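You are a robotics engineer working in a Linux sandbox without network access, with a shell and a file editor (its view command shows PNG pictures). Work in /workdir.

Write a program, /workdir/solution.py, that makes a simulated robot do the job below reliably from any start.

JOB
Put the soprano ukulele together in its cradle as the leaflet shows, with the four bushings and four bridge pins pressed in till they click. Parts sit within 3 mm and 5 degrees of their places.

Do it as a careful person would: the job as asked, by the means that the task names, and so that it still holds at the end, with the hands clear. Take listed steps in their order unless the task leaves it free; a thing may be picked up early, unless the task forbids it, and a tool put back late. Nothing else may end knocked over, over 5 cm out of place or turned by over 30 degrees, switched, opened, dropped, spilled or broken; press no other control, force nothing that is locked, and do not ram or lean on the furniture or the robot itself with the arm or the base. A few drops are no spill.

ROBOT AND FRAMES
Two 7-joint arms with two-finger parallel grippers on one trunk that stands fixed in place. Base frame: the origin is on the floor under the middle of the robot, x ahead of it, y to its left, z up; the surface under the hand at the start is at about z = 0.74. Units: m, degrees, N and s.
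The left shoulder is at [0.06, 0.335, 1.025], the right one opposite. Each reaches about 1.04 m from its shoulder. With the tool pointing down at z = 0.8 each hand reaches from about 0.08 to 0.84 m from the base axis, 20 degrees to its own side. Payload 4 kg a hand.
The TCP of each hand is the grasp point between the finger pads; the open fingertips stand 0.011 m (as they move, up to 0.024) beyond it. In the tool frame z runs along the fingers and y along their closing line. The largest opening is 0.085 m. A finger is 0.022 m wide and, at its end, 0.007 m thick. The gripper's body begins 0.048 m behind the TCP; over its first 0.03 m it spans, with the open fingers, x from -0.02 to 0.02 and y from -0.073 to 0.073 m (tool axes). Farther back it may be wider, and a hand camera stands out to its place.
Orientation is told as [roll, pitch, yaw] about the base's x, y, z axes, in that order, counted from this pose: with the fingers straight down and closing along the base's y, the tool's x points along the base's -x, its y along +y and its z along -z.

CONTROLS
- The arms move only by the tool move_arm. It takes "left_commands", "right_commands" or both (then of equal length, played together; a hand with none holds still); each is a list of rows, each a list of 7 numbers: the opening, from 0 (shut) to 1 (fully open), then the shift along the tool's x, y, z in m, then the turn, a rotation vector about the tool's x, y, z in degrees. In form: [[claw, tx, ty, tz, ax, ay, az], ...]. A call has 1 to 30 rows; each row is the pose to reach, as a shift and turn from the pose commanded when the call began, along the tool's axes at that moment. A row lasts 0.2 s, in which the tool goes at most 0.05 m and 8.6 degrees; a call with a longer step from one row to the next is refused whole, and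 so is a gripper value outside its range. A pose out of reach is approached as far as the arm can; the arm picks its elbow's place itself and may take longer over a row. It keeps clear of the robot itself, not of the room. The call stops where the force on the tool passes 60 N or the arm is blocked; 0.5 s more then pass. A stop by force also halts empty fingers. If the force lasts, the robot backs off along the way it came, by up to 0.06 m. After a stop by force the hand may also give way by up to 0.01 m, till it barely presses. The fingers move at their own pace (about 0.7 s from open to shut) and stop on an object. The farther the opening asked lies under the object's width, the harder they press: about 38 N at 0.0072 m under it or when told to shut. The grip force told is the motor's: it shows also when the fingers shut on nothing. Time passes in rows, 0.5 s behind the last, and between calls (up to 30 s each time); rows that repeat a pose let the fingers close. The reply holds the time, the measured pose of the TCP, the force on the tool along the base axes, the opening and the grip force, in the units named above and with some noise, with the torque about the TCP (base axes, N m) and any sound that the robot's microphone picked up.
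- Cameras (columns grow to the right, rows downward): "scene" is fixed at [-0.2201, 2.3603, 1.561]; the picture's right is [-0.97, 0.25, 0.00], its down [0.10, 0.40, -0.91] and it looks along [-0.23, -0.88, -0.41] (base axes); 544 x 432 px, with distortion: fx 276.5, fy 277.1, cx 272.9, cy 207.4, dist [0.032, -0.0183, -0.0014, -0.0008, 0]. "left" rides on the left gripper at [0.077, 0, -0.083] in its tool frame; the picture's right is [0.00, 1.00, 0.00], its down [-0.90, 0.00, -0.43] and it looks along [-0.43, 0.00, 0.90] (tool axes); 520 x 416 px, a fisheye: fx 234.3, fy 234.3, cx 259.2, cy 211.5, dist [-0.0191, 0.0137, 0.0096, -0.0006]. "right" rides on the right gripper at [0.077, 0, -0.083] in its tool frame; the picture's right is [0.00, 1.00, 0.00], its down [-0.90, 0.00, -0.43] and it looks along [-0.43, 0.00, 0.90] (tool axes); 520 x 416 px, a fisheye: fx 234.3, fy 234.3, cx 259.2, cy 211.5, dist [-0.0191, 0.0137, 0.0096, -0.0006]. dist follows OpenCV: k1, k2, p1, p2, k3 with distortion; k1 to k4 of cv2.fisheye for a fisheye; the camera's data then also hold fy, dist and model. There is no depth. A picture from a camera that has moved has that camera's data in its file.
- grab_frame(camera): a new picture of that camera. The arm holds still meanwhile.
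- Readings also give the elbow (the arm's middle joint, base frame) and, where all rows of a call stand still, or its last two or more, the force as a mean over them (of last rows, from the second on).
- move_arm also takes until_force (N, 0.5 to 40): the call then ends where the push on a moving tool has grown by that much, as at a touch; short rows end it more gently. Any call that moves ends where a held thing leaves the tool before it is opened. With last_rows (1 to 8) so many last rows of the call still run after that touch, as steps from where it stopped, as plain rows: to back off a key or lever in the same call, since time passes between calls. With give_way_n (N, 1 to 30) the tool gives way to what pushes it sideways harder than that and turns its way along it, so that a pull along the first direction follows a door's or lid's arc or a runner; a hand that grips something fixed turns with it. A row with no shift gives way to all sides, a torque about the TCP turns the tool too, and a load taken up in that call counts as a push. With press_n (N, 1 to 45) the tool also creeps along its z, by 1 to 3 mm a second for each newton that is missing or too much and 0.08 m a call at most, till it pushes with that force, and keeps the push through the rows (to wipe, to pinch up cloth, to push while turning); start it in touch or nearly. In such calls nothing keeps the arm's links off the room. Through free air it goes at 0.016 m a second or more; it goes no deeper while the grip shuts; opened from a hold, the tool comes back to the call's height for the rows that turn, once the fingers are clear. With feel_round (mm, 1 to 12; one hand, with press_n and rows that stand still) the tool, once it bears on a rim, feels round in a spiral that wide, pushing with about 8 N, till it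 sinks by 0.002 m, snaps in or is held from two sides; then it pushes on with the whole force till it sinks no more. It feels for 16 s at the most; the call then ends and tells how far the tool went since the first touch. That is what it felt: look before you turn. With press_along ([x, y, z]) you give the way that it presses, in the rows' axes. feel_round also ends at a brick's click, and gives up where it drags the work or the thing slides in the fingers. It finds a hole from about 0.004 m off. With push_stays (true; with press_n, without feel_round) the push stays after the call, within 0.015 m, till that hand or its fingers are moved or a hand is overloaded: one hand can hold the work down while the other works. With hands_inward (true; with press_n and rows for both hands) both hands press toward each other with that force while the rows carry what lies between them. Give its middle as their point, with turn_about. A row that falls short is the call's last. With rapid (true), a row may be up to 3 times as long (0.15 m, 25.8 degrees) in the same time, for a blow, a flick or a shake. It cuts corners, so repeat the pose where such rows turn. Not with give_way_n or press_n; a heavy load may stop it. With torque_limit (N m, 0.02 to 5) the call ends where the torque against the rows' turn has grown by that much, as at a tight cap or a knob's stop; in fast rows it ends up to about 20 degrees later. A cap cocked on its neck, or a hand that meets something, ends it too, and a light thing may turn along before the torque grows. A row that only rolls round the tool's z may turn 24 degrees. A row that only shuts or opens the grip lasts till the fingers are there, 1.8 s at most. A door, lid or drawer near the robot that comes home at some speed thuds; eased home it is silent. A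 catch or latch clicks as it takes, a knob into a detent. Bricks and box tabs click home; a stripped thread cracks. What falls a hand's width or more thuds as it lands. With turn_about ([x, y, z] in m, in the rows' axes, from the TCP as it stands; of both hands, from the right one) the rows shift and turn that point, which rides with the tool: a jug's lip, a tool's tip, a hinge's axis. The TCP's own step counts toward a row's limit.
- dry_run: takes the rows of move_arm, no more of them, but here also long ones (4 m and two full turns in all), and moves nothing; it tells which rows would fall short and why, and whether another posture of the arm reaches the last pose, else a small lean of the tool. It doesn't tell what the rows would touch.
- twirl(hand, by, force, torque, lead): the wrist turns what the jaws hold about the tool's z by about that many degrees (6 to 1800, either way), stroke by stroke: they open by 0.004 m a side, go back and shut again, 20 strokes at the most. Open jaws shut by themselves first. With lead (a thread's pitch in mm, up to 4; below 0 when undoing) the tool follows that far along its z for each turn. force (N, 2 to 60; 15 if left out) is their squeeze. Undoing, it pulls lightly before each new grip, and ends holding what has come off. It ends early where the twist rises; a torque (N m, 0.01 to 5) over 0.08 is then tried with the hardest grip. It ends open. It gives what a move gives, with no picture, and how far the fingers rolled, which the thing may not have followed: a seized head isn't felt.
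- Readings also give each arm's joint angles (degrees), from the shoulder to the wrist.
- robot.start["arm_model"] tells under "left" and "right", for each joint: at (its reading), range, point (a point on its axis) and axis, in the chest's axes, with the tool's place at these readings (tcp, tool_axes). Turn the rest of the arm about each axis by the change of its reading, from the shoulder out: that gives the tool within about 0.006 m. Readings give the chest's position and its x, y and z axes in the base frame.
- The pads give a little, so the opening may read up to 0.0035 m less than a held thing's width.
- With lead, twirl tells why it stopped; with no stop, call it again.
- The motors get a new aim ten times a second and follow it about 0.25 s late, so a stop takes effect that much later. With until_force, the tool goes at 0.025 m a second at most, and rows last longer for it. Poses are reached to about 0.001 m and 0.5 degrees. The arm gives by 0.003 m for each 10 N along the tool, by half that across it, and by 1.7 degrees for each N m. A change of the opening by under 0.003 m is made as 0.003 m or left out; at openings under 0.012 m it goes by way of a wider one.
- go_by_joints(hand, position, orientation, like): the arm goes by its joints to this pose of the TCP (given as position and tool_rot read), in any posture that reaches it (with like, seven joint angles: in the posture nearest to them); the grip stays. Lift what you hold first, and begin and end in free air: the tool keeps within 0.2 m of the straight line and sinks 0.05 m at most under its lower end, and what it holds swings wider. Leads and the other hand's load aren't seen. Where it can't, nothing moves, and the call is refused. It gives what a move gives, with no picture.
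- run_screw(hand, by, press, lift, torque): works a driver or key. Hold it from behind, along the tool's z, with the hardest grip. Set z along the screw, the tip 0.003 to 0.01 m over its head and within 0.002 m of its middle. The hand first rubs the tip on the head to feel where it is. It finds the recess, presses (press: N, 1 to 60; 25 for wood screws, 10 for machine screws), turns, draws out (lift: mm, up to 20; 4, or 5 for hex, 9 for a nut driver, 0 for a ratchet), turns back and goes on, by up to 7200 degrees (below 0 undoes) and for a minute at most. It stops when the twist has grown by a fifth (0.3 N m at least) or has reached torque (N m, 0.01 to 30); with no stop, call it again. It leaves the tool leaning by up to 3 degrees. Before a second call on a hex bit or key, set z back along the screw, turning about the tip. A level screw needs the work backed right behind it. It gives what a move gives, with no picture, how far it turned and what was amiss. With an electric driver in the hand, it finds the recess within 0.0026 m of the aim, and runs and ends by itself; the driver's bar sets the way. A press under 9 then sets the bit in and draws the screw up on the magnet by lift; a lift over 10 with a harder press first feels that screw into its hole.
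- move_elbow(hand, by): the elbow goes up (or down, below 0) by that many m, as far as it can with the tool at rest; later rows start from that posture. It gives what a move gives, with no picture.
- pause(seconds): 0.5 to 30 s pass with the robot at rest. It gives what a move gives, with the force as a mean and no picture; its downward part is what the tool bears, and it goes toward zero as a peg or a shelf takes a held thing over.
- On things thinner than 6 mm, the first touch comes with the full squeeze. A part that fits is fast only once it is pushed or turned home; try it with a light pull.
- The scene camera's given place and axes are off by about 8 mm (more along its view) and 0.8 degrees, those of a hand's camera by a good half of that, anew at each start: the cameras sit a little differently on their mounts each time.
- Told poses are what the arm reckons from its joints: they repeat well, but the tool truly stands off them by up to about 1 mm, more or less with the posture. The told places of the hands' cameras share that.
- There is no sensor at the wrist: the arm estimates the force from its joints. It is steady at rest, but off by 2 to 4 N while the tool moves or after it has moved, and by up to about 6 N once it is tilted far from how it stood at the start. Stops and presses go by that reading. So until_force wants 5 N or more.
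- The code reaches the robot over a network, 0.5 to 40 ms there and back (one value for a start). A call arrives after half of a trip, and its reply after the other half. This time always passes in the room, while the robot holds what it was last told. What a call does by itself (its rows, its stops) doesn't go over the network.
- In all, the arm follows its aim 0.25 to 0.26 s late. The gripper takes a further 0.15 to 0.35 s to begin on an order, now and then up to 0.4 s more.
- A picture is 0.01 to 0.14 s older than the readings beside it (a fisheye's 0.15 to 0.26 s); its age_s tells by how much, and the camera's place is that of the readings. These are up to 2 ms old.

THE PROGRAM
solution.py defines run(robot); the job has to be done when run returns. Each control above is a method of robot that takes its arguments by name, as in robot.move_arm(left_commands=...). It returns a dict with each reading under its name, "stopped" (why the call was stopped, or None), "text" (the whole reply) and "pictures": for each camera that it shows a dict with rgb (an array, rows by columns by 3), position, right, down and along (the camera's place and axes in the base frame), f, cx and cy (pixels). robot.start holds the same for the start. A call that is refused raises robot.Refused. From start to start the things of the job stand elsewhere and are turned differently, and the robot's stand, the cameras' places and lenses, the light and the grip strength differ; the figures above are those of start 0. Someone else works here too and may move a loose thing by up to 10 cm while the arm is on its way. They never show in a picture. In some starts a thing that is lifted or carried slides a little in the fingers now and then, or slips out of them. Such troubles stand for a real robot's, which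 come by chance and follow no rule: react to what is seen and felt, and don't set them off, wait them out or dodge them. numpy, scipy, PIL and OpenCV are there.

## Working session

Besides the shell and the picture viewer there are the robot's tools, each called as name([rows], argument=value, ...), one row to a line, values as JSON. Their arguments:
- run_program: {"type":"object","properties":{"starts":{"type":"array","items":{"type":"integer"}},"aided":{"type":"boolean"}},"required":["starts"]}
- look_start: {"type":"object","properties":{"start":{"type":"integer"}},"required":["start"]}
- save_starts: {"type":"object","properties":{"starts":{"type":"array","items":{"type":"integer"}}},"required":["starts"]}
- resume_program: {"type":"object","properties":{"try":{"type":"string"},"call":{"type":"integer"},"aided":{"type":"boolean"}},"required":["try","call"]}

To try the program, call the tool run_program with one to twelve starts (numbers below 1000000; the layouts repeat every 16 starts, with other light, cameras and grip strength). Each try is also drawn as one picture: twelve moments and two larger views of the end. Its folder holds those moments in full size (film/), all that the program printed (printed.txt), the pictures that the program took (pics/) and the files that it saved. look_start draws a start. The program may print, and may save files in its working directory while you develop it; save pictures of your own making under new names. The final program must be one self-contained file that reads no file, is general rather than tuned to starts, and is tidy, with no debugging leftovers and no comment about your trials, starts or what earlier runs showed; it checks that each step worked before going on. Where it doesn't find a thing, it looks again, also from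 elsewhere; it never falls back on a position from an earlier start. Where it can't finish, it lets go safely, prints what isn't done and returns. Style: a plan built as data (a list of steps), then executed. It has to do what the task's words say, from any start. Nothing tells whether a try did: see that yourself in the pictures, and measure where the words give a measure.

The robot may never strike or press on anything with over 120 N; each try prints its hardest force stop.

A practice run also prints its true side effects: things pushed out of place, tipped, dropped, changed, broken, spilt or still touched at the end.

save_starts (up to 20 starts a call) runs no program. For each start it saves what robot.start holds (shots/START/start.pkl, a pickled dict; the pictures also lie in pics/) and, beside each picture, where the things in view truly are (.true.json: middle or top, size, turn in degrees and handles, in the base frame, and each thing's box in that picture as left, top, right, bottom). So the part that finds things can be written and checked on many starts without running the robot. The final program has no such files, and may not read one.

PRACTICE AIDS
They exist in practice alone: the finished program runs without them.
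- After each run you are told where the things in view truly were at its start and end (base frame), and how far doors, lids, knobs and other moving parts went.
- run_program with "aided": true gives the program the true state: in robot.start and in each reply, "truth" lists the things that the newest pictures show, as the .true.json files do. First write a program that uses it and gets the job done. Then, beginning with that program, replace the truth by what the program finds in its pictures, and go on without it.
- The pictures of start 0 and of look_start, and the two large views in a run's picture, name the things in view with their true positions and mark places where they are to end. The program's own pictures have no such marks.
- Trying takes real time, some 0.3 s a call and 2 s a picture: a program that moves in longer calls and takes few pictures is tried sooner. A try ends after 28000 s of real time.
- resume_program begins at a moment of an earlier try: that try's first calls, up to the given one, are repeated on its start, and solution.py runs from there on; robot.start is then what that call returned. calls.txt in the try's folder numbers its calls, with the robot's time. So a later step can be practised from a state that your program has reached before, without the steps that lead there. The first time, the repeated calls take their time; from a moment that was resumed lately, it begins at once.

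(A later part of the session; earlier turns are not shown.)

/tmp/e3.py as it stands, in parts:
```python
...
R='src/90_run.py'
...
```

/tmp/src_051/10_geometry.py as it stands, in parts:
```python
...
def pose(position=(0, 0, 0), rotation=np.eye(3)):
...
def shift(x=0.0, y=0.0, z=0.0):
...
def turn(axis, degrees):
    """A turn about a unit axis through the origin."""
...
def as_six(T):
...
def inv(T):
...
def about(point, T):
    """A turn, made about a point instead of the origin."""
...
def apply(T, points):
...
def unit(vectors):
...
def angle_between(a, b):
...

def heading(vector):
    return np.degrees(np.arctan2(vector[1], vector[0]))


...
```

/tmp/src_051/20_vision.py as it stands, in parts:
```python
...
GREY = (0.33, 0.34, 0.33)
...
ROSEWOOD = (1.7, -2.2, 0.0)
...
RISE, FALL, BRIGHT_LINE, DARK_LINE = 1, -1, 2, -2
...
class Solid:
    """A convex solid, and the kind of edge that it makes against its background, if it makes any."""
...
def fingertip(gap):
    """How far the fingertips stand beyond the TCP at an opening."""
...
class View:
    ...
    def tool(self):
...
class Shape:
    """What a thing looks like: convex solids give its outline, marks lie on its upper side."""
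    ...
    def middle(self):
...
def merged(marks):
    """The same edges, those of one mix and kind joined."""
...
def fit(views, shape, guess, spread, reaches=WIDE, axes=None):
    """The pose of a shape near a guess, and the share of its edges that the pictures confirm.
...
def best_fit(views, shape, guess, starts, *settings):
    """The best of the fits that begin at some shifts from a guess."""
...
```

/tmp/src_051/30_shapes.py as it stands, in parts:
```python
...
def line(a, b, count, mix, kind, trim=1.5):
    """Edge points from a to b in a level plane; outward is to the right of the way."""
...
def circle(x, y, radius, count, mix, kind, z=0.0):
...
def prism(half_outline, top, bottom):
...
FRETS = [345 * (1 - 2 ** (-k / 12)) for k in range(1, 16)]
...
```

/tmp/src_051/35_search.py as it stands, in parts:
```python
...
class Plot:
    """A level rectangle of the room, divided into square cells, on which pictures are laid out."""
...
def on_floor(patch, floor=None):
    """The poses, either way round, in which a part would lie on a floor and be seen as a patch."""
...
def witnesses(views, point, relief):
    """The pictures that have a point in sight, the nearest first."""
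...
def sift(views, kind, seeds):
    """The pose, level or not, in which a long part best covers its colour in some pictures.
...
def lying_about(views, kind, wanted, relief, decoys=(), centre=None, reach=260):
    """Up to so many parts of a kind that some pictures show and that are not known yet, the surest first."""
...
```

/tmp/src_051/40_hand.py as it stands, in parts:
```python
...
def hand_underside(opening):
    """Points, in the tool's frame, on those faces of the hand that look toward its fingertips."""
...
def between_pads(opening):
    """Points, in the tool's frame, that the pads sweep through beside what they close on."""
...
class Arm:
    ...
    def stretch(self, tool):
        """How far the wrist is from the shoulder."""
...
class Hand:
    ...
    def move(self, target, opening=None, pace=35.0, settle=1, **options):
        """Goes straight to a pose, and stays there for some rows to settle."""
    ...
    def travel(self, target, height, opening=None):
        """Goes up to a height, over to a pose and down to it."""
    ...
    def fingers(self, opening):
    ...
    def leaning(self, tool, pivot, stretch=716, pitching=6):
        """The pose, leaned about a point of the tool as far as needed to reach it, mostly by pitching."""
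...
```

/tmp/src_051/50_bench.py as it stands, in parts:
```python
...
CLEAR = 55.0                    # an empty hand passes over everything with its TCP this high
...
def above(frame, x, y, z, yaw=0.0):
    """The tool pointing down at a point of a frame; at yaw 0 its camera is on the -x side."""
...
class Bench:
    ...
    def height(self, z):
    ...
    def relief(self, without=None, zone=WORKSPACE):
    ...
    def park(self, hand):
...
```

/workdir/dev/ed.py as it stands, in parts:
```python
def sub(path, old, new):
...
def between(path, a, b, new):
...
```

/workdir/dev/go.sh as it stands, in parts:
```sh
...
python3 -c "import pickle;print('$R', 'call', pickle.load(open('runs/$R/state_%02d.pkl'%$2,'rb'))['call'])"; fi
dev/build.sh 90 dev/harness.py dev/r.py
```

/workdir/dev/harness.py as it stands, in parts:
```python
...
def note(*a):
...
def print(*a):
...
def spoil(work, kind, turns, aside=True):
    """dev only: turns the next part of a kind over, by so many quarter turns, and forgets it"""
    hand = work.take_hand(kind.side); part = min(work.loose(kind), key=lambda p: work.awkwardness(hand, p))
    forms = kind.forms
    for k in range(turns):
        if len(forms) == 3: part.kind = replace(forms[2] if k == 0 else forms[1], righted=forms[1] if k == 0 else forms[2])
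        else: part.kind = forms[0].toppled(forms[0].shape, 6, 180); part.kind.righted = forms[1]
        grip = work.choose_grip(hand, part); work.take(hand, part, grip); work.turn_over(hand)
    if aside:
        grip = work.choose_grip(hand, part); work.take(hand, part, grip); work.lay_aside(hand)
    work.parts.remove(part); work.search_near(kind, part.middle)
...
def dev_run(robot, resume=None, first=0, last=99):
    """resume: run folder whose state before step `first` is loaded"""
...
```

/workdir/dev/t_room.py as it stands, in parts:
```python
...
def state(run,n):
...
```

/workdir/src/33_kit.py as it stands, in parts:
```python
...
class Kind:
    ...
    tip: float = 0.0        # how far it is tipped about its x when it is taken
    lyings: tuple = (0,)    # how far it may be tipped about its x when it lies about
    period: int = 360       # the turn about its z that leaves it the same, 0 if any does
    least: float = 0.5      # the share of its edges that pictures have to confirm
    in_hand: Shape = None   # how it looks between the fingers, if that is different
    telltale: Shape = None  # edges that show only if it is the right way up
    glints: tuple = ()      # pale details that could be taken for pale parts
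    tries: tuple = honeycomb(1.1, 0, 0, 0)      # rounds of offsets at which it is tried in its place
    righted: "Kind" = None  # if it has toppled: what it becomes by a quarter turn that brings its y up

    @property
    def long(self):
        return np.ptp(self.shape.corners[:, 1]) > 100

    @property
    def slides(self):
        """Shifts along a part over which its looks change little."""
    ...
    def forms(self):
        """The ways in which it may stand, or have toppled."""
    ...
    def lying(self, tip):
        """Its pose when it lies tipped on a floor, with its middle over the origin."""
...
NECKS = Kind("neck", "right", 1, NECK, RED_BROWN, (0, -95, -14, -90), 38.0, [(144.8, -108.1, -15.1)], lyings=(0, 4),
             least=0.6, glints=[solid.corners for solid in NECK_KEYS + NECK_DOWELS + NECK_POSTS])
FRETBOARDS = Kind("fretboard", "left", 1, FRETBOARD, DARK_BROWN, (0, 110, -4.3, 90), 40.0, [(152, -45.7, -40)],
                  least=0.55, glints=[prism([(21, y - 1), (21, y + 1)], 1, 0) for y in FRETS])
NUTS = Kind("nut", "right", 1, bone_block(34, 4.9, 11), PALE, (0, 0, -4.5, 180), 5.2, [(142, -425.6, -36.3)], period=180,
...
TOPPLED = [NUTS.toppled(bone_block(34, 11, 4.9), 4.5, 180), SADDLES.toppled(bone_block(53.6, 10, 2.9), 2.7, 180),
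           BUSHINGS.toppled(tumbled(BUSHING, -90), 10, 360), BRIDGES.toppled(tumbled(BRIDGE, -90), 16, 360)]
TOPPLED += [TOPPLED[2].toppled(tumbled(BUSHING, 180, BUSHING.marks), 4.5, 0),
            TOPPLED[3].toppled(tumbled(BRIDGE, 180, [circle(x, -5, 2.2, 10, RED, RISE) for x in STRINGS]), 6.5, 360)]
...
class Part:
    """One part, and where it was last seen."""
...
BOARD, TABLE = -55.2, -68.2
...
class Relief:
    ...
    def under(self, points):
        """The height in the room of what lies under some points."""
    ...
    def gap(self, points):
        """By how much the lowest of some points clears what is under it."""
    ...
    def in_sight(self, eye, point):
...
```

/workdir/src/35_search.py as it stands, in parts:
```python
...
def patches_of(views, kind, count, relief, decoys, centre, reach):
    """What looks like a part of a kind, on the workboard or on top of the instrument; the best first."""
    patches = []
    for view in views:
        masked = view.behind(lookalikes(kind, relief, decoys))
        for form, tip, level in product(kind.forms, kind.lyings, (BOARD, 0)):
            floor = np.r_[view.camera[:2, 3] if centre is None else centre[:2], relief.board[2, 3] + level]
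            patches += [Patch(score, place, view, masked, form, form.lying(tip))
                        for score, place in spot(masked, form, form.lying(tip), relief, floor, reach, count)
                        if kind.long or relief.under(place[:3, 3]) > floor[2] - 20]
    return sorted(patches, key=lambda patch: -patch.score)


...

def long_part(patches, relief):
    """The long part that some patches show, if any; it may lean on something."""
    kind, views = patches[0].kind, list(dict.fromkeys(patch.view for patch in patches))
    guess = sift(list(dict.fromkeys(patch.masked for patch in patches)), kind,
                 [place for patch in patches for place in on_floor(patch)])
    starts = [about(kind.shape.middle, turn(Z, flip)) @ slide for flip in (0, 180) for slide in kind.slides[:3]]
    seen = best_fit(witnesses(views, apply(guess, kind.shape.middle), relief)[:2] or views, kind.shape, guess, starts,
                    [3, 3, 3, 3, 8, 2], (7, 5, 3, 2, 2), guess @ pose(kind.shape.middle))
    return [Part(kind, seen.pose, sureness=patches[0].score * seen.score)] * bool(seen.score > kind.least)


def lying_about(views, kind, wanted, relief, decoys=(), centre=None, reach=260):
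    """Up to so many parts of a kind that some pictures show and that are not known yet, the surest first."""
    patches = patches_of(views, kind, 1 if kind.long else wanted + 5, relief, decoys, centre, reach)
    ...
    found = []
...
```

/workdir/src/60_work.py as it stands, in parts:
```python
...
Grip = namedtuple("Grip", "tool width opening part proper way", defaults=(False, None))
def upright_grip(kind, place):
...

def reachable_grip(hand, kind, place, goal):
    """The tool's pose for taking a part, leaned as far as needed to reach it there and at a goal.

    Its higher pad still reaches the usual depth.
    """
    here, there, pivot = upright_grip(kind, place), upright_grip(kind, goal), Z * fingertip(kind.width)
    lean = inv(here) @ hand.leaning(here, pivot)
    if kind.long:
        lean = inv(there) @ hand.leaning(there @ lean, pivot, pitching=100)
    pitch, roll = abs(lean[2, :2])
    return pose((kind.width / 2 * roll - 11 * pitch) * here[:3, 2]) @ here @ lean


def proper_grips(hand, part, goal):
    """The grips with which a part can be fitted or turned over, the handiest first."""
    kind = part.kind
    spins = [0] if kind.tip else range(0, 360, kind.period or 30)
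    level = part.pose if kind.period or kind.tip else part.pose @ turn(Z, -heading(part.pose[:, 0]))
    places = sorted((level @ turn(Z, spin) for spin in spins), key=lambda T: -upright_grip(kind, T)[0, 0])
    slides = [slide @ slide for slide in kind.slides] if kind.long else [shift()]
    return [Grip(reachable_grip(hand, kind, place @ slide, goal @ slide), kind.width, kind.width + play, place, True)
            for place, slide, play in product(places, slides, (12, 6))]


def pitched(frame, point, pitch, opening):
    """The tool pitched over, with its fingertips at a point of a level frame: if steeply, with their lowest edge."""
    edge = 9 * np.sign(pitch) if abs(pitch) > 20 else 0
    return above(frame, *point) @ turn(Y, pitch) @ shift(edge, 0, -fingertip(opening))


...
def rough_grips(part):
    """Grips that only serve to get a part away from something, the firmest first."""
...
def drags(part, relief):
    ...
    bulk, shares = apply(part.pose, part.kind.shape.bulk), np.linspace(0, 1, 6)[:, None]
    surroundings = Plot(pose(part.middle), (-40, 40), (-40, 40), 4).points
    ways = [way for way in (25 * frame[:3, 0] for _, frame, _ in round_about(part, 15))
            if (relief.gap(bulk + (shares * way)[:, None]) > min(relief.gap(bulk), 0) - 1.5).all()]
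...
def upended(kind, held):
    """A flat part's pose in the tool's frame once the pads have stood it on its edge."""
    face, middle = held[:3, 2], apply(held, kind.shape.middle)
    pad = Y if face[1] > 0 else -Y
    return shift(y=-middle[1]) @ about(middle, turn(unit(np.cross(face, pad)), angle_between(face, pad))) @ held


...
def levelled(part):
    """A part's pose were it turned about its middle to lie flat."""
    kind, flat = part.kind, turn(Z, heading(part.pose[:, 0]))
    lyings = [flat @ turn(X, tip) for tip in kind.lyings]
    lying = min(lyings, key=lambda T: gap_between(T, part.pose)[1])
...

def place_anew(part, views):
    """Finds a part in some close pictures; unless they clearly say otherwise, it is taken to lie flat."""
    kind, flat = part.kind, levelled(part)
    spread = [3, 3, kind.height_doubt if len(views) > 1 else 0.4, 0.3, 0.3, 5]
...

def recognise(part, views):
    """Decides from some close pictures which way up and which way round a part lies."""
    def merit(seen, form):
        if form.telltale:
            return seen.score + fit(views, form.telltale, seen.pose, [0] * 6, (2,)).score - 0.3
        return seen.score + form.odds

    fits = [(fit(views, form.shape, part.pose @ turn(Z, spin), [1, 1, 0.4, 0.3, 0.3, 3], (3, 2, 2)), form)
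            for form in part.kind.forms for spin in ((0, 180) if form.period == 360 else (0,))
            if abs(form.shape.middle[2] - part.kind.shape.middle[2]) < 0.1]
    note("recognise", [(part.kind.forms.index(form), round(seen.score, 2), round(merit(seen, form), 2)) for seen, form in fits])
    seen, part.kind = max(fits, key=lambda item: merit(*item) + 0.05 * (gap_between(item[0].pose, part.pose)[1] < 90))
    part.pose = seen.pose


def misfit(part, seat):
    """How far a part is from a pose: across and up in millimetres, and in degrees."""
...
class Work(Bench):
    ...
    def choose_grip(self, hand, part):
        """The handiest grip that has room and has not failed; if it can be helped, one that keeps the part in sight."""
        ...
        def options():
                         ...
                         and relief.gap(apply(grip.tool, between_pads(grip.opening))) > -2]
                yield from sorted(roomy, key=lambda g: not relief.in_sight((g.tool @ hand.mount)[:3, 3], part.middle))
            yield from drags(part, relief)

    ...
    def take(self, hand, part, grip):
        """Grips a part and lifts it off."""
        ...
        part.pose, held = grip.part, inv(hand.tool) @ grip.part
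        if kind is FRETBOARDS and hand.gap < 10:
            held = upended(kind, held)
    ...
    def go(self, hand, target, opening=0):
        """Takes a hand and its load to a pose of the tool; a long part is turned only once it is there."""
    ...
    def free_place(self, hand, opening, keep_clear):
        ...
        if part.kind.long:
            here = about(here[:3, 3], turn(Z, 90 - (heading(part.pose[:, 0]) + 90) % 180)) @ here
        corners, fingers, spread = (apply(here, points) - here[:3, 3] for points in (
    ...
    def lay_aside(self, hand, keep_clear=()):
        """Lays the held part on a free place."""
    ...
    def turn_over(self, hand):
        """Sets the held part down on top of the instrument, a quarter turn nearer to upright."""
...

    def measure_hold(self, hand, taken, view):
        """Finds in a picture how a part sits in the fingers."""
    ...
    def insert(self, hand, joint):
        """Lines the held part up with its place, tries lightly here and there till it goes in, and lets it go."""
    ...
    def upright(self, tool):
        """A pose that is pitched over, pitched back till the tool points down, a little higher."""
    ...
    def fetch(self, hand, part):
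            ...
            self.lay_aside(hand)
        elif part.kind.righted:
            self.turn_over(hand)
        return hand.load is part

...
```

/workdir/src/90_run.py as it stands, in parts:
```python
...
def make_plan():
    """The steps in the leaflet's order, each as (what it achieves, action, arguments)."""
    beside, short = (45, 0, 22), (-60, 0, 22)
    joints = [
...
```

```bash
cd /workdir; for r in 052 053; do echo $r; awk '$1>=66 && $1<=84' runs/${r}_start21/trace.txt | cut -c1-200;  awk '$1>=66 && $1<=100' runs/${r}_start21/notes.txt | cut -c1-160 | grep -v "examine\|free"| head -12; done
```

```text
052
  67  139.5 move_ r rows 30 open 50.0  | pos [732.5 -52.4 876. ] rot [ -9.    2.5 152.7] gap 50.1 grip 0 F [ 1.1 -0.7  0.2] elb 1224 j [ 21  62   2  36  -6  74 -46]
  68  141.9 move_ r rows 9 open 50.0  | pos [772.6 -73.5 863. ] rot [-8.7 -8.7 91.2] gap 50.1 grip 0 F [ 0.3 -0.8  0.2] elb 1192 j [  20   66   10   29  -16   75 -103]
  69  143.4 move_ r rows 5 open 50.0  | pos [777.7 -72.4 837.2] rot [-8.6 -8.6 91.4] gap 50.1 grip 0 F [ 1.8 -1.1  0.1] elb 1177 j [  20   69   10   28  -16   73 -102]
  71  145.7 move_ r rows 4 open 50.0  | pos [ 793.4 -127.9  832.5] rot [-8.5 -9.  91.4] gap 50.1 grip 0 F [ 1.4 -1.3 -1.2] elb 1174 j [ 14  69  10  28 -17  73 -98]
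  72  147.2 move_ r rows 5 open 50.0  | pos [ 798.2 -125.7  809. ] rot [-8.5 -9.  91.4] gap 50.1 grip 0 F [ 0.8 -1.5 -0.3] elb 1157 j [ 14  72   9  27 -17  72 -98]
  74  149.8 move_ r rows 4 open 50.0  | pos [ 798.  -125.7  807.1] rot [-8.5 -9.  91.4] gap 50.1 grip 0 F [ 0.5 -0.8 -0.2] elb 1156 j [ 14  72   9  27 -17  72 -98]
  75  151.3 move_ r rows 5 open 50.0 {'until_force': 8} | pos [ 798.5 -126.3  793.8] rot [-8.5 -9.  91.4] gap 50.1 grip 0 F [ 0.9 -1.9  0.7] elb 1151 j [ 14  72   9  28 -17  70 -97]
  76  152.7 move_ r rows 2 open 0.0  | pos [ 799.6 -126.2  794.9] rot [-9.1 -9.2 91.6] gap 37.2 grip 33 F [ 2.8 -0.9  2.2] elb 1155 j [ 14  72   9  29 -17  69 -97]
  77  154.0 move_ r rows 4 open 0.0 {'until_force': 12} | pos [ 798.3 -126.5  805.5] rot [-8.9 -9.1 91.4] gap 37.2 grip 33 F [ 0.6 -0.8 -3.3] elb 1160 j [ 14  71   9  28 -17  71 -97]
  78  156.4 move_ r rows 9 open 0.0  | pos [682.7 -17.7 878.8] rot [-9.  -9.  91.4] gap 37.2 grip 34 F [ 0.7 -1.4 -0.7] elb 1279 j [  29   53   11   56  -15   61 -106]
  79  162.9 move_ r rows 28 open 0.0  | pos [617.7 -54.5 878.3] rot [ -9.5 -13.4 -89. ] gap 37.2 grip 33 F [ 1.5 -1.   0.9] elb 1191 j [ 28  67  -9  26  15 102  58]
  80  164.0 move_ r rows 7 open 0.0  | pos [634.1 -44.9 877.4] rot [ -9.6 -13.5 -88.9] gap 37.2 grip 33 F [ 0.2 -1.5  0.8] elb 1123 j [ 29  77  -8   4  16 114  62]
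  81  165.2 move_ r rows 3 open 0.0  | pos [612.2 -57.1 903. ] rot [ -9.6 -13.5 -89. ] gap 37.2 grip 33 F [ 0.1 -1.2  0.2] elb 1204 j [ 28  65  -9  26  15 104  59]
  82  167.9 move_ r rows 9 open 0.0  | pos [453.8 -59.  824.3] rot [ -9.1 -13.8 -89.1] gap 37.2 grip 33 F [ 0.1 -0.4 -1.4] elb 1307 j [ 32  48 -11  79  14  70  43]
  83  169.5 move_ r rows 5 open 0.0  | pos [453.8 -59.  796.9] rot [ -9.2 -13.9 -89. ] gap 37.2 grip 32 F [-0.2  0.   0.1] elb 1293 j [ 32  50 -11  80  14  67  42]
  84  171.6 move_ r rows 8 open 0.0 {'until_force': 6} | pos [453.6 -59.1 784.9] rot [ -9.2 -13.7 -89. ] gap 37.2 grip 33 F [ 0.8 -0.2  0.7] elb 1287 j [ 32  52 -11  81  15  65  42]
  66  111.2 ==== step 5 find the parts real 64
  66  111.2 [('neck', [168.0, -394.0, -13.0], np.float64(0.8)), ('pin', [89.0, 184.0, -51.0], np.float64(0.57)), ('pin', [-138.0, 228.0, -62.0], np.float64(0.41
  66  111.2 ==== step 6 make way for the neck real 141
  66  111.2 ==== step 7 fit the neck real 141
  73  147.2 BELIEF neck [ 168. -267.  -37.] yaw -180 sure 0.80 truth ((168, -268, -38), (180, 4)) #17
  76  152.7 grip 37.20 1.24 True [ 164.51 -288.03  -14.26    0.64  -13.89   90.12]
  80  164.0    > right hand out of reach, approached as far as the arm can: row 2 (row 2: joint 4 at its end (1 is at the shoulder); short by 0.018 m and 0.0 de
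  80  164.0 PRINT The neck: the right hand did not get where it was sent.
  80  164.0 TROUBLE [   0.56 -206.4    69.49  124.11  123.83  -25.04]
  93  181.4 BELIEF neck [-182. -242.  -51.] yaw -1 sure 0.80 truth ((-182, -242, -51), (-1, 4)) #19
  96  186.9 grip 38.10 0.21 True [-181.15 -210.63  -26.03    3.74    3.65  -91.08]
 100  192.7 hold neck [ 0.1  -0.07 -0.11 -0.1   0.32  0.12] [0.96] #20
053
  67  135.1 move_ r rows 30 open 50.0  | pos [692.2 -72.6 875.4] rot [  9.7  11.8 152.4] gap 50.4 grip 0 F [-0.5  0.5  0.4] elb 1215 j [ 32  63  10  35   6  84 -56]
  68  137.5 move_ r rows 9 open 50.0  | pos [721.9 -99.9 862.2] rot [-8.8 18.4 87.2] gap 50.4 grip 0 F [-1.3 -0.6  0.1] elb 1183 j [  33   68   22   30    0   85 -115]
  69  139.2 move_ r rows 6 open 50.0  | pos [731.  -96.4 810.2] rot [-8.7 18.4 87.3] gap 50.4 grip 0 F [ 0.6 -1.   1.4] elb 1148 j [  32   73   22   28    0   82 -116]
  71  141.6 move_ r rows 3 open 50.0  | pos [ 748.6 -138.9  821.9] rot [-8.  18.1 87.5] gap 50.4 grip 0 F [0.  0.7 1.7] elb 1154 j [  28   72   21   27   -1   82 -112]
  72  142.9 move_ r rows 4 open 50.0  | pos [ 748.6 -138.9  816.5] rot [-8.  18.2 87.5] gap 50.4 grip 0 F [ 0.8 -0.6  1.4] elb 1152 j [  28   72   22   27   -1   82 -112]
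  74  145.5 move_ r rows 4 open 50.0  | pos [ 748.8 -138.9  806.1] rot [-8.3 18.6 87.4] gap 50.4 grip 0 F [-0.1 -1.1  1. ] elb 1148 j [  29   73   22   28    0   80 -113]
  75  147.1 move_ r rows 16 open 50.0 {'until_force': 8} | pos [ 761.9 -132.5  805.2] rot [-8.5 18.6 87.4] gap 50.4 grip 1 F [1.  0.1 3.6] elb 1115 j [  27   77   22   17   -1   86 -113]
  76  148.3 move_ r rows 2 open 56.4  | pos [ 760.8 -132.6  803.3] rot [-8.6 18.5 87.4] gap 56.4 grip 0 F [ 0.7 -0.2  3.1] elb 1118 j [  27   77   22   18   -1   85 -113]
  77  149.4 move_ r rows 3 open 56.4  | pos [ 747.8 -139.1  827.9] rot [-8.5 18.5 87.4] gap 56.4 grip 0 F [ 0.4 -0.3  0.1] elb 1160 j [  29   71   22   28    0   82 -112]
  78  150.3 move_ r rows 2 open 56.4  | pos [ 738.4 -143.6  877.7] rot [-8.5 18.5 87.4] gap 56.4 grip 0 F [-0.2 -1.3  0.5] elb 1192 j [  29   66   22   30    0   85 -111]
  79  153.9 move_ r rows 14 open 85.0  | pos [ 713.6 -158.6  877.2] rot [  -0.1    0.  -179.5] gap 85.2 grip 0 F [ 0.9 -0.3 -0.6] elb 1234 j [ 14  60  -2  38   2  81 -15]
  80  155.2 move_ r rows 4 open 85.0  | pos [ 714.1 -157.2  878.4] rot [ -0.1   0.1 179.9] gap 85.2 grip 0 F [ 1.  -0.7 -0.4] elb 1234 j [ 14  60  -2  38   2  82 -16]
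  82  161.3 move_ r rows 26 open 85.0  | pos [ 706.6 -136.6  878.2] rot [0.2 0.3 0. ] gap 85.2 grip 0 F [ 1.6 -0.7  0.6] elb 1218 j [  8  63 -31  37  27  84 154]
  83  162.6 move_ r rows 4 open 85.0  | pos [ 706.6 -136.5  878.7] rot [ 0.2  0.3 -0.2] gap 85.2 grip 0 F [ 1.4 -0.7  0.7] elb 1218 j [  8  63 -31  37  27  84 153]
  66  109.0 ==== step 5 find the parts real 74
  66  109.0 [('neck', [168.0, -393.0, -13.0], np.float64(0.8)), ('pin', [89.0, 184.0, -51.0], np.float64(0.62)), ('pin', [-138.0, 228.0, -63.0], np.float64(0.49
  66  109.0 ==== step 6 make way for the neck real 135
  66  109.0 ==== step 7 fit the neck real 135
  73  142.9 BELIEF neck [ 168. -268.  -38.] yaw -179 sure 0.80 truth ((168, -268, -38), (180, 4)) #17
  75  147.1 PRINT The neck: something is in the way of the fingers.
  75  147.1 TROUBLE [ 128.12 -294.14   -2.71  118.89 -121.61   28.37]
  84  162.6 SEARCH ['neck [ 169. -266.  -38.] yaw -180 sure 0.65'] truth {(169, -267, -38): (180, 4)} #19 views 2 real 10
  91  181.4 BELIEF neck [ 170. -267.  -38.] yaw -179 sure 0.65 truth ((169, -267, -38), (180, 4)) #21
  93  186.2    > right hand out of reach, approached as far as the arm can: row 8 (row 8: joint 4 at its end (1 is at the shoulder); short by 0.005 m and 0.0 de
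  93  186.2 PRINT The neck: something is in the way of the fingers.
  93  186.2 TROUBLE [ 134.55 -277.35  -10.31  119.65 -123.18   27.25]
```

```bash
cd /workdir; python3 dev/dig.py 053_start6 8 40 | tail -13; awk '$1>=160 && $1<=215' runs/053_start6/notes.txt | grep -E "free|examine|drag|reach" | cut -c1-150
```

```text
  !  it had to be drawn out of a corner.
  S [fretboard [-135 -10 -66] yaw -0 sure 0.54] truth {(-136, -9, -66): (0, 0)} #43
  B fretboard [-135 -9 -66] yaw -0 sure 0.54 truth ((-136, -9, -66), (0, 0)) #45
  231 drag -0.2 [-0.5 -0.4 3.4] [0.0 25 0 ] [-135.1 -9.3 -39.1 -0 -0 -0.0]
  !  it had to be drawn out of a corner.
  S [fretboard [-135 10 -66] yaw -0 sure 0.55] truth {(-136, 11, -66): (0, 0)} #47
  B fretboard [-135 10 -66] yaw -0 sure 0.55 truth ((-136, 11, -66), (0, 0)) #49
  251 drag -0.4 [-0.5 0.1 3.1] [-6.4 24.1 0 ] [-134.7 9.8 -38.9 -0 -0 -0.0]
  !  it had to be drawn out of a corner.
  S [fretboard [-141 35 -67] yaw -0 sure 0.51] truth {(-142, 36, -66): (0, 0)} #51
  B fretboard [-141 35 -66] yaw -0 sure 0.51 truth ((-142, 36, -66), (0, 0)) #53
  270 grip 39.9 0.1 True [-140.9 43.0 -43.8 -6.4 6.2 89.7]
  RECOVERED the fretboar
 164  274.2 free fretboard [ -0.41  -0.07  -1.26   0.88 -29.01   0.2 ] [1.] #32
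 164  274.2 examine fretboard [ 0.24 -0.05  0.11  0.17 -0.1  -0.03] [1.] #32
 167  278.7 free fretboard [ -0.24  -0.01  -1.45   0.85 -28.73   0.3 ] [1.   0.89] #33
 167  278.7 examine fretboard [ 0.3   0.02  0.21 -0.03  0.28  0.07] [1.   0.89] #33
 171  286.3 drag -6.79 [2.6 0.3 4.7] [-24.99   0.63   0.  ] [-87.22  -4.28 -18.78  -0.    -0.    -1.33]
 172  288.4 dragged [0.4 0.  0.6] [-111.59   -4.38  -27.27   -0.     -0.     -1.19]
 184  314.4 free fretboard [-0.29 -0.02 -0.3   0.16 -0.14  0.06] [0.74] #36
 184  314.4 examine fretboard [-0.28  0.    0.14 -0.07  0.25  0.06] [0.74] #36
 187  318.9 free fretboard [0.17 0.07 0.04 0.11 0.84 0.  ] [0.73 0.86] #37
 187  318.9 examine fretboard [ 0.14  0.08  0.25 -0.02  0.28 -0.01] [0.73 0.86] #37
 191  326.6 drag -0.47 [1.  0.2 4.1] [-12.42  21.69   0.  ] [-125.5   -52.44  -39.     -0.     -0.     -0.09]
 192  328.8 dragged [ 0.8 -2.   4.7] [-137.63  -32.43  -39.57   -0.1    -0.1    -0.19]
 204  354.5 free fretboard [-0.18 -0.03  0.43  0.12  0.09 -0.  ] [0.84] #40
 204  354.5 examine fretboard [-0.18 -0.03  0.43  0.1   0.03 -0.01] [0.84] #40
 207  358.6 free fretboard [ 0.11 -0.01 -0.28  0.13  0.86  0.02] [0.83 0.95] #41
 207  358.6 examine fretboard [ 0.08  0.01 -0.05 -0.01  0.34  0.01] [0.84 0.95] #41
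 211  366.3 drag -0.49 [ 0.1 -0.4  4.5] [ 0.09 25.    0.  ] [-136.18  -31.08  -38.99   -0.     -0.     -0.1 ]
 212  368.4 dragged [ 0.7 -1.9  5.3] [-135.68   -8.22  -39.27   -0.2     0.1    -0.19]
```

```bash
cd /workdir; cat > /tmp/q.py <<'EOF'
import sys; sys.path.insert(0,'dev'); sys.argv=['x']
from t_room import *
w=state('053_start6',8); w.goal=w.board@m.shift(45,-244.8,33)
w.parts=[p for p in w.parts if p.kind.name!='fretboard']; R=w.relief()
print([(p.kind.name, m.apply(m.inv(w.board),p.middle).round()) for p in w.parts if p.kind is m.PINS])
p=m.Part(m.FRETBOARDS, w.board@m.shift(-136,-31,-68.2)@m.FRETBOARDS.lying(0)); h=w.hands['left']
for name,gs in (('proper',m.proper_grips(h,p,w.goal)),('rough',m.rough_grips(p))):
    for g in gs[:8]:
        pts=m.apply(g.tool,m.hand_underside(g.opening)); d=pts[:,2]-R.under(pts); k=d.argmin()
        print(name, m.as_six(m.inv(w.board)@g.tool@m.DOWN).round(1), round(g.opening,1), d.min().round(1), m.apply(m.inv(w.board),pts[k]).round(), R.gap(m.apply(g.tool,m.between_pads(g.opening))).round(1))
EOF
python3 /tmp/q.py; grep -n "FRETBOARD" src/30_shapes.py
```

```text
[('pin', array([ 21., 205., -52.])), ('pin', array([-141.,  223.,  -65.])), ('pin', array([ 27., 303., -65.])), ('pin', array([-122.,  193.,  -65.]))]
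proper [-136.   -23.4  -43.7   -6.4    6.2   89.8] 52.0 -5.3 [-98. -16. -60.] 2.5
proper [-136.   -23.4  -43.7   -6.4    6.2   89.8] 46.0 -6.3 [-98. -16. -62.] 1.5
proper [-136.1  -38.3  -43.4   -8.5    8.3   89.7] 52.0 -5.3 [-98. -31. -60.] 2.5
proper [-136.1  -38.3  -43.4   -8.5    8.3   89.7] 46.0 -6.3 [-98. -32. -62.] 1.5
proper [-136.    -8.3  -44.1   -4.4    4.3   89.9] 52.0 -5.3 [-98.   0. -60.] 2.6
proper [-136.    -8.3  -44.1   -4.4    4.3   89.9] 46.0 -6.3 [-98.   0. -62.] 1.5
proper [-136.1  -53.3  -43.1  -10.5   10.3   89.6] 52.0 -5.3 [-98. -47. -60.] 2.4
proper [-136.1  -53.3  -43.1  -10.5   10.3   89.6] 46.0 -6.3 [-98. -47. -62.] 1.4
rough [-136.   -31.   -45.7    0.    -0.    90. ] 49.8 -6.5 [-99. -21. -62.] 1.5
rough [-136.   -31.   -45.7   -0.    -0.   -90. ] 49.8 -6.5 [-99. -41. -62.] 1.5
rough [-136.   -39.   -45.7    0.    -0.    90. ] 49.8 -6.5 [-99. -29. -62.] 1.5
rough [-136.   -23.   -45.7   -0.    -0.   -90. ] 49.8 -6.5 [-99. -33. -62.] 1.5
rough [-136.   -39.   -45.7   -0.    -0.   -90. ] 49.8 -6.5 [-99. -49. -62.] 1.5
rough [-136.   -23.   -45.7    0.    -0.    90. ] 49.8 -6.5 [-99. -13. -62.] 1.5
rough [-136.   -15.1  -45.7   -0.    -0.   -90. ] 49.8 -6.5 [-99. -25. -62.] 1.5
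rough [-136.   -46.9  -45.7   -0.    -0.   -90. ] 49.8 -6.5 [-99. -57. -62.] 1.5
95:FRETBOARD = Shape([Solid(prism([(17.25, 0), (21.9, 211)], 0, -5), ROSEWOOD)],
```

```bash
cd /workdir; cat > /tmp/p.py <<'EOF'
import sys; sys.path.insert(0, 'dev')
from ed import sub, between
F='src/60_work.py'
between(F, 'def reachable_grip(', 'def pitched(', '''def reachable_grip(hand, kind, place, goal):
    """The tool's pose for taking a part, leaned as far as needed, and whether it then also reaches a goal.

    The higher pad still reaches the usual depth.
    """
    here, there, pivot = upright_grip(kind, place), upright_grip(kind, goal), Z * fingertip(kind.width)
    lean = inv(here) @ hand.leaning(here, pivot)
    for_both = inv(there) @ hand.leaning(there @ lean, pivot, pitching=100) if kind.long else lean
    reaches = hand.arm.stretch(here @ for_both) < 718
    lean = for_both if reaches else lean
    pitch, roll = abs(lean[2, :2])
    return pose((kind.width / 2 * roll - 11 * pitch) * here[:3, 2]) @ here @ lean, reaches


def proper_grips(hand, part, goal):
    """The grips with which a part can be fitted or turned over, the handiest first."""
    kind, grips = part.kind, []
    spins = [0] if kind.tip else range(0, 360, kind.period or 30)
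    level = part.pose if kind.period or kind.tip else part.pose @ turn(Z, -heading(part.pose[:, 0]))
    places = sorted((level @ turn(Z, spin) for spin in spins), key=lambda T: -upright_grip(kind, T)[0, 0])
    for place, slide in product(places, kind.slides if kind.long else [shift()]):
        tool, reaches = reachable_grip(hand, kind, place @ slide @ slide, goal @ slide @ slide)
        grips += [Grip(tool, kind.width, kind.width + play, place, reaches) for play in (12, 6)]
    return grips


''')
sub(F, '''                yield from sorted(roomy, key=lambda g: not relief.in_sight((g.tool @ hand.mount)[:3, 3], part.middle))
''', '''                yield from sorted(roomy, key=lambda grip: (
                    not grip.proper, not relief.in_sight((grip.tool @ hand.mount)[:3, 3], part.middle)))
''')
sub(F, '''    surroundings = Plot(pose(part.middle), (-40, 40), (-40, 40), 4).points
''', '''    span = (-65, 65) if part.kind.long else (-40, 40)
    surroundings = Plot(pose(part.middle), span, span, 4).points
''')
sub(F, '''    face, middle = held[:3, 2], apply(held, kind.shape.middle)
    pad = Y if face[1] > 0 else -Y
    return shift(y=-middle[1]) @ about(middle, turn(unit(np.cross(face, pad)), angle_between(face, pad))) @ held
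''', '''    face, middle = held[:3, 2], apply(held, kind.shape.middle)
    return shift(y=-middle[1]) @ about(middle, swing(face, Y if face[1] > 0 else -Y)) @ held
''')
between(F, '''    kind, flat = part.kind, turn(Z, heading(part.pose[:, 0]))
''', '''

def place_anew''', '''    up = max(((part.pose @ turn(X, -tip))[:3, 2] for tip in part.kind.lyings), key=lambda axis: axis[2])
    return about(part.middle, swing(up, Z)) @ part.pose
''')
sub(F, "turn(Z, 90 - (heading(part.pose[:, 0]) + 90) % 180)) @ here", "turn(Z, 90 - heading(part.pose[:, 1]) % 180)) @ here")
sub('src/10_geometry.py', '''def heading(vector):''', '''def swing(a, b):
    """The least turn that takes one direction to another."""
    return turn(unit(np.cross(a, b)), angle_between(a, b))


def heading(vector):''')
sub('src/90_run.py', "beside, short = (45, 0, 22), (-60, 0, 22)", "beside, short = (-45, 0, 22), (-60, 0, 22)")
EOF
python3 /tmp/p.py; grep -n "swing" src/*.py; sed -n 1,148p src/20_vision.py | grep -n "def \|class "; sed -n 1,129p src/30_shapes.py
```

```text
src/10_geometry.py:71:def swing(a, b):
src/40_hand.py:170:    def way_to(self, target, pace=35.0, swing=7.0):
src/40_hand.py:181:        count = int(np.ceil(max(norm(tilt[:3]) / pace, np.hypot(norm(tilt[3:]), roll) / swing, 1e-3)))
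src/60_work.py:127:    return shift(y=-middle[1]) @ about(middle, swing(face, Y if face[1] > 0 else -Y)) @ held
src/60_work.py:138:    return about(part.middle, swing(up, Z)) @ part.pose
src/60_work.py:398:            swings = [about((inv(taken) @ pivot)[:3, 3], turn(X, angle)) for angle in (-7, 7, -14, 14, -21, 21)]
src/60_work.py:399:            starts = kind.slides[:3] + swings
21:class Solid:
28:def fingertip(gap):
33:def hand_blocks(gap):
43:class View:
46:    def __init__(self, picture, hand):
58:    def tool(self):
62:    def camera(self):
65:    def lens(self, points):
72:    def pixels(self, points):
75:    def rays(self, px):
83:    def sees(self, points, rim=6):
98:    def behind(self, solids):
110:    def riding(self):
116:    def sample(self, mix, px):
122:    def colours(self, points):
131:class Shape:
138:    def corners(self):
142:    def middle(self):
146:    def bulk(self):


# ---------------------------------------------------------------- the kit's shapes
# Every part has its own frame: x across the strings, y toward the tail, z up, origin on its top.

def line(a, b, count, mix, kind, trim=1.5):
    """Edge points from a to b in a level plane; outward is to the right of the way."""
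    a, b = np.array(a, float), np.array(b, float)
    along = unit(b - a)
    points = np.linspace(a + trim * along, b - trim * along, count)
    return Edges(points, np.tile(along, (count, 1)), np.tile(np.cross(along, Z), (count, 1)), mix, kind)


def circle(x, y, radius, count, mix, kind, z=0.0):
    a = np.arange(count) * 2 * np.pi / count
    outward = np.c_[np.cos(a), np.sin(a), 0 * a]
    return Edges(radius * outward + (x, y, z), np.cross(Z, outward), outward, mix, kind)


def rectangle(x, y0, y1, mix, kind, count):
    return [line((-x, y0, 0), (x, y0, 0), count, mix, kind), line((x, y1, 0), (-x, y1, 0), count, mix, kind),
            line((x, y0, 0), (x, y1, 0), 3, mix, kind, 0.9), line((-x, y1, 0), (-x, y0, 0), 3, mix, kind, 0.9)]


def mirrored(points):
    points = np.array(points, float)
    return np.vstack([points, points * (-1, 1, 1)])


def prism(half_outline, top, bottom):
    return mirrored([(x, y, z) for x, y in half_outline for z in (top, bottom)])


def rounded(sections):
    """A solid with a flat top through half ellipses, each given as (y, half width, depth)."""
    return mirrored([(width * np.cos(a), y, -depth * np.sin(a))
                     for y, width, depth in sections for a in np.radians(range(0, 91, 15))])


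def lathed(profile, x=0.0, y=0.0):
    a = np.arange(24) * np.pi / 12
    return np.vstack([np.c_[x + r * np.cos(a), y + r * np.sin(a), z + 0 * a] for r, z in profile])


def tumbled(shape, degrees, marks=()):
    """A shape's solids turned about its x, with the origin in the middle of their new top."""
    corners = apply(turn(X, degrees), shape.corners)
    T = shift(0, -(corners[:, 1].min() + corners[:, 1].max()) / 2, -corners[:, 2].max()) @ turn(X, degrees)
    return Shape([replace(solid, corners=apply(T, solid.corners)) for solid in shape.solids], merged(marks), shape.spacing)


def finger_shape(gap):
    """The outline of the open fingertips, in the tool's frame turned over."""
    marks, tip = [], fingertip(gap)
    for side in (-1, 1):
        inner, outer = side * gap / 2, side * (gap / 2 + 8.3)
        for a, b, outward, count in (((-8, inner, tip), (5, inner, tip), Z, 8),
                                     ((-11, inner, tip - 3), (-11, inner, tip - 19), -side * Y, 8),
                                     ((8.3, inner + 2 * side, tip), (8.3, outer - 2 * side, tip), Z, 3)):
            points = np.linspace(a, b, count)
            marks.append(Edges(apply(DOWN, points), apply(DOWN, np.tile(unit(points[1] - points[0]), (count, 1))),
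                               apply(DOWN, np.tile(outward, (count, 1))), RED, RISE))
    return Shape(marks=merged(marks))


STRINGS = (-19.5, -6.5, 6.5, 19.5)
POSTS = [(x, y) for y in (-207.75, -242.8) for x in (16.15, -16.15)]

BODY_OUTLINE = [(0, -72.4), (20, -71.5), (40, -66), (53, -56), (59, -44), (61, -30), (58.6, -15), (53.6, 0),
                (50, 20), (52, 30), (59.6, 45), (69.4, 60), (77.4, 75), (83.4, 90), (84.5, 105), (82, 120),
                (74.6, 135), (65, 145), (52, 153), (34, 158), (0, 161)]
ROSETTE = [circle(0, 0, 21.75, 40, GREY, RISE), circle(0, 0, 24.9, 50, GREY, DARK_LINE),
           circle(0, 0, 32.5, 60, GREY, DARK_LINE)]
MORTISE = [line((10.85, -58.85, 0), (-10.85, -58.85, 0), 10, GREY, RISE, 2),
           line((7.2, -72, 0), (10.85, -58.85, 0), 6, GREY, RISE, 2),
           line((-10.85, -58.85, 0), (-7.2, -72, 0), 6, GREY, RISE, 2)]
BODY_HOLES = [circle(x, 112, 2.03, 12, GREY, RISE) for x in STRINGS]
BODY = Shape(marks=merged(ROSETTE + MORTISE + BODY_HOLES))

NECK_SOLIDS = [
    Solid(rounded([(0, 21.05, 17), (-171.8, 17.3, 13.5)]), WOOD),
    Solid(mirrored([(6.4, 0, 0), (10.6, 13.95, 0), (3.7, 0, -39), (7.6, 12.5, -39)]), WOOD),
    Solid(rounded([(0, 21.05, 39), (-10, 20.8, 39), (-38, 20.2, 17)])),
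    Solid(prism([(17.3, -171), (17.3, -184)], 0, -14)),
    Solid(prism([(17.3, -183), (25.75, -194.5), (28.6, -262.5), (13, -268.35), (0, -270.6)], -3.15, -13), WOOD),
]
NECK_KEYS = [Solid(prism([(47.5, y - 8), (47.5, y + 8)], -16, -24)) for _, y in POSTS[::2]]
NECK_DOWELS = [Solid(lathed([(1.8, 0), (1.8, 4.6), (1.1, 5.6)], 0, y)) for y in (-26.0, -92.8)]
NECK_POSTS = [Solid(lathed([(2.45, -3), (2.45, 11.6)], x, y)) for x, y in POSTS]
NECK = Shape(NECK_SOLIDS + NECK_KEYS + NECK_DOWELS + NECK_POSTS, spacing=3.0)
HEAD = Shape(NECK_SOLIDS[3:] + NECK_KEYS + NECK_POSTS,
             merged([circle(x, y, 2.45, 20, WOOD, RISE, 11.6) for x, y in POSTS]), 2.5)

FRETS = [345 * (1 - 2 ** (-k / 12)) for k in range(1, 16)]
FRETBOARD = Shape([Solid(prism([(17.25, 0), (21.9, 211)], 0, -5), ROSEWOOD)],
                  merged([line((-14, y, 0.5), (14, y, 0.5), 6, GREY, BRIGHT_LINE) for y in FRETS]
                         + [circle(0, y, 2.1, 12, GREY, RISE) for y in (78.85, 145.6)]), 4.0)

SADDLE_SLOT = Shape(marks=merged(rectangle(27.5, -8.8, -5.1, RED, RISE, 14)))
BRIDGE = Shape([Solid(prism([(35.9, -12.85), (35.9, 12.85)], 0, -8), GREEN, RISE)],
               merged([circle(x, 5, 2.2, 10, RED, RISE) for x in STRINGS]
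                      + [circle(x, 0, 2.0, 10, RED, RISE) for x in (-31, 31)] + SADDLE_SLOT.marks))


def bone_block(length, width, height):
    """A white block, of which the top is much brighter than the sides."""
    return Shape([Solid(prism([(length / 2, -width / 2), (length / 2, width / 2)], 0, -height))],
                 merged(rectangle(length / 2, -width / 2, width / 2, BONE, FALL, int(length / 2))))


def held_bone_block(length, width, height):
    """The same between the fingers, where its ends show against what it is held over."""
    x, y = length / 2, width / 2
    return Shape(bone_block(length, width, height).solids,
                 merged([line((x, -y, -height), (x, y, -height), 9, BONE, FALL, 0.9),
                         line((-x, y, 0), (-x, -y, 0), 9, BONE, FALL, 0.9)]))


BUSHING = Shape([Solid(lathed([(5.75, 0), (5.75, -6)]), BRASS), Solid(lathed([(6.65, -5.3), (6.65, -6.9)]), BRASS)],
                [circle(0, 0, 3.05, 14, BRASS, RISE)], 1.0)

# A pin's origin is the middle of its ball; it points down.
PIN_LENGTH = 21.2
PIN_BALL = lathed([(3.45 * np.cos(a), 3.7 * np.sin(a)) for a in np.radians(range(-75, 91, 15))])
PIN = Shape([Solid(PIN_BALL, BONE), Solid(lathed([(2.9, -3.9), (2.9, -4.9)]), BONE),
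             Solid(lathed([(1.85, -3), (1.55, -18.2), (0.9, -PIN_LENGTH)]), BONE)], spacing=0.8)
# In the fingers' shade it is darker than the body's top.
HELD_PIN = Shape([Solid(PIN_BALL, RED, RISE), Solid(lathed([(3.45, 0), (3.45, -5)])),
                  Solid(lathed([(1.85, -3), (1.55, -19), (1.4, -20.4), (0.7, -PIN_LENGTH)]), RED, RISE)], spacing=0.5)
```

```bash
cd /workdir; cat > /tmp/p.py <<'EOF'
import sys; sys.path.insert(0, 'dev')
from ed import sub, between
F='src/60_work.py'
sub('src/10_geometry.py', 'def swing(a, b):', 'def toward(a, b):')
sub(F, 'swing(face,', 'toward(face,'); sub(F, 'swing(up, Z)', 'toward(up, Z)')
between('src/30_shapes.py', 'FRETBOARD = Shape(', 'SADDLE_SLOT =', '''FRET_WIRES = Shape(marks=merged([line((-14, y, 0.5), (14, y, 0.5), 6, GREY, BRIGHT_LINE) for y in FRETS]))
FRETBOARD_BACK = Shape([Solid(prism([(17.25, 0), (21.9, 211)], 0, -5), ROSEWOOD)], spacing=4.0)
FRETBOARD = replace(FRETBOARD_BACK,
                    marks=merged(FRET_WIRES.marks + [circle(0, y, 2.1, 12, GREY, RISE) for y in (78.85, 145.6)]))

''')
K='src/33_kit.py'
sub(K, "least=0.55, glints=[prism([(21, y - 1), (21, y + 1)], 1, 0) for y in FRETS])", "least=0.55, telltale=FRET_WIRES, glints=[prism([(21, y - 1), (21, y + 1)], 1, 0) for y in FRETS])")
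sub(K, '''TOPPLED += [TOPPLED[2]''', '''TOPPLED += [replace(FRETBOARDS, shape=FRETBOARD_BACK, holders=(), telltale=None, glints=(), righted=FRETBOARDS),
            TOPPLED[2]''')
sub(K, "what it becomes by a quarter turn that brings its y up", "what it becomes when it is turned over once")
S='src/35_search.py'
between(S, 'def long_part(', 'def lying_about(', '''def likeliest(views, fits):
    """The best of some pairs of a fit and the form of a part that it is for."""
    def merit(seen, form):
        if form.telltale:
            return seen.score + fit(views, form.telltale, seen.pose, [0] * 6, (2,)).score - 0.3
        return seen.score + form.odds

    note("forms", [(form.forms.index(form), round(seen.score, 2), round(merit(seen, form), 2)) for seen, form in fits])
    return max(fits, key=lambda item: merit(*item))


def long_part(patches, relief):
    """The long part that some patches show, if any; it may lean on something."""
    kind, views = patches[0].kind, list(dict.fromkeys(patch.view for patch in patches))
    middle = kind.shape.middle
    leanings = [shift(z=abs(roll) / 5) @ about(middle, turn(Y, roll)) for roll in (0, -60, 60)]
    guess = sift(list(dict.fromkeys(patch.masked for patch in patches)), kind,
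                 [place @ leaning for patch in patches for place in on_floor(patch) for leaning in leanings])
    if guess[2, 2] < 0:
        guess = guess @ about(middle, turn(Y, 180))
    views = witnesses(views, apply(guess, middle), relief)[:2] or views
    starts = [about(middle, turn(Z, flip)) @ slide for flip in (0, 180) for slide in kind.slides[:3]]
    seen, form = likeliest(views, [(best_fit(views, form.shape, guess, starts, [3, 3, 3, 3, 8, 2], (7, 5, 3, 2, 2),
                                             guess @ pose(middle)), form) for form in kind.forms])
    return [Part(form, seen.pose, sureness=patches[0].score * seen.score)] * bool(seen.score > kind.least)


''')
sub(S, "for form, tip, level in product(kind.forms, kind.lyings, (BOARD, 0)):", "for form, tip, level in product(kind.forms[:1] if kind.long else kind.forms, kind.lyings, (BOARD, 0)):")
between(F, 'def recognise(', 'def misfit(', '''def recognise(part, views):
    """Decides from some close pictures which way up and which way round a part lies."""
    fits = []
    for form in part.kind.forms:
        spins = (0, 180) if form.period == 360 and not form.long else (0,)
        if abs(form.shape.middle[2] - part.kind.shape.middle[2]) < 0.1:
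            for spin in spins:
                seen = fit(views, form.shape, part.pose @ turn(Z, spin), [1, 1, 0.4, 0.3, 0.3, 3], (3, 2, 2))
                fits.append((seen._replace(score=seen.score - 0.05 * bool(spin)), form))
    seen, part.kind = likeliest(views, fits)
    part.pose = seen.pose


''')
sub(F, "pivot, pitching=100) if kind.long else lean", "pivot, pitching=100) if kind in (NECKS, FRETBOARDS) else lean")
sub(F, "        if kind is FRETBOARDS and hand.gap < 10:", "        if kind.long and hand.gap < 10:")
sub(F, '''    def measure_hold(''', '''    def hand_over(self, hand):
        """Passes the upturned fretboard, on end, to the other hand, which lays it down the right way up."""
        part, other = hand.load, self.hands["right"]
        giving = above(shift(430, 0, self.height(150)), 0, 0, 0, 90)
        self.go(hand, giving)
        hand.move(giving @ turn(Y, 90), settle=3)
        face = hand.tool @ hand.held @ about(part.kind.shape.middle, turn(Y, 180))
        taking = upright_grip(FRETBOARDS, face @ shift(y=part.kind.grip[1] - apply(inv(face), hand.tool[:3, 3])[1] + 35))
        other.travel(self.upright(taking @ shift(z=-90)), self.height(CLEAR), 65)
        other.move(taking @ shift(z=-40))
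        other.move(taking @ shift(z=3.5), pace=4, until_force=8)
        other.fingers(0)
        note("passed", other.gap, other.force, hand.force, as_six(inv(taking) @ other.tool))
        if other.gap > 30:
            hand.fingers(65)
            part.kind, other.load, other.held, other.least_gap = FRETBOARDS, part, inv(other.tool) @ face, 20
        else:
            other.fingers(65)
        for each in sorted((hand, other), key=lambda each: bool(each.load)):
            each.move(each.tool @ shift(z=-90))
            each.move(self.upright(each.tool))
            if each.load:
                self.lay_aside(each)
            self.park(each)

    def measure_hold(''')
sub(F, '''        elif part.kind.righted:
            self.turn_over(hand)
''', '''        elif part.kind.righted:
            (self.hand_over if part.kind.long else self.turn_over)(hand)
''')
EOF
python3 /tmp/p.py; sed -n 10,42p src/20_vision.py; sed -n 128,150p src/20_vision.py
```

```text
WOOD = (0.85, -1.0, 0.0)
ROSEWOOD = (1.7, -2.2, 0.0)
BRASS = (-0.15, 1.0, -1.0)

# Kinds of edge: the mix rises or falls outward, or is a thin bright or dark line.
RISE, FALL, BRIGHT_LINE, DARK_LINE = 1, -1, 2, -2

Edges = namedtuple("Edges", "points along outward mix kind")


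@dataclass(eq=False)
class Solid:
    """A convex solid, and the kind of edge that it makes against its background, if it makes any."""
    corners: np.ndarray
    mix: tuple = None
    kind: int = FALL


def fingertip(gap):
    """How far the fingertips stand beyond the TCP at an opening."""
    return np.sqrt(57.5 ** 2 - (gap / 2 - 5.5) ** 2) - 33.15


def hand_blocks(gap):
    """Boxes, in the tool's frame, round the parts of the hand that its camera sees: (low, high)."""
    tip, half = fingertip(gap), gap / 2
    blocks = [((-22, -78, -200), (22, 78, -54))]
    for near, inner, outer, back in ((10, half + 0.3, half + 9, 0), (9, half + 8, half + 15, 5),
                                     (14, half, 78, 44), (20, min(half, 28), 78, 56)):
        blocks += [((-12, inner, -200), (near, outer, tip - back)), ((-12, -outer, -200), (near, -inner, tip - back))]
    return np.array(blocks)




@dataclass
class Shape:
    """What a thing looks like: convex solids give its outline, marks lie on its upper side."""
    solids: list = field(default_factory=list)
    marks: list = field(default_factory=list)
    spacing: float = 2.0

    @cached_property
    def corners(self):
        return np.vstack([solid.corners for solid in self.solids] or [mark.points for mark in self.marks])

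    @cached_property
    def middle(self):
        return (self.corners.min(0) + self.corners.max(0)) / 2

    @cached_property
    def bulk(self):
        """A grid of points that fills the boxes round its solids."""
        grids = [np.meshgrid(*(np.linspace(low, high, int((high - low) / 6) + 2)
                               for low, high in zip(solid.corners.min(0), solid.corners.max(0))))
                 for solid in self.solids]
```

```bash
cd /workdir; cat > /tmp/p.py <<'EOF'
import sys; sys.path.insert(0, 'dev')
from ed import sub, between
F='src/60_work.py'
sub(F, "self.upright(taking @ shift(z=-90))", "self.upright(taking @ shift(z=-150))")
sub(F, "each.move(each.tool @ shift(z=-90))", "each.move(each.tool @ shift(z=-150))")
sub('dev/harness.py', '''    for k in range(turns):
''', '''    if kind.long:
        part.kind = forms[1]; work.take(hand, part, work.choose_grip(hand, part)); work.hand_over(hand); turns = aside = 0
    for k in range(turns):
''')
EOF
python3 /tmp/p.py; cat > dev/r_fb2.py <<'EOF'
def run(robot):
    DEV['spoil'] = {8: (1,)}
    dev_run(robot, None, 0, 8)
EOF
dev/build.sh 90 dev/harness.py dev/r_fb2.py
```

```text
2327 solution.py
```

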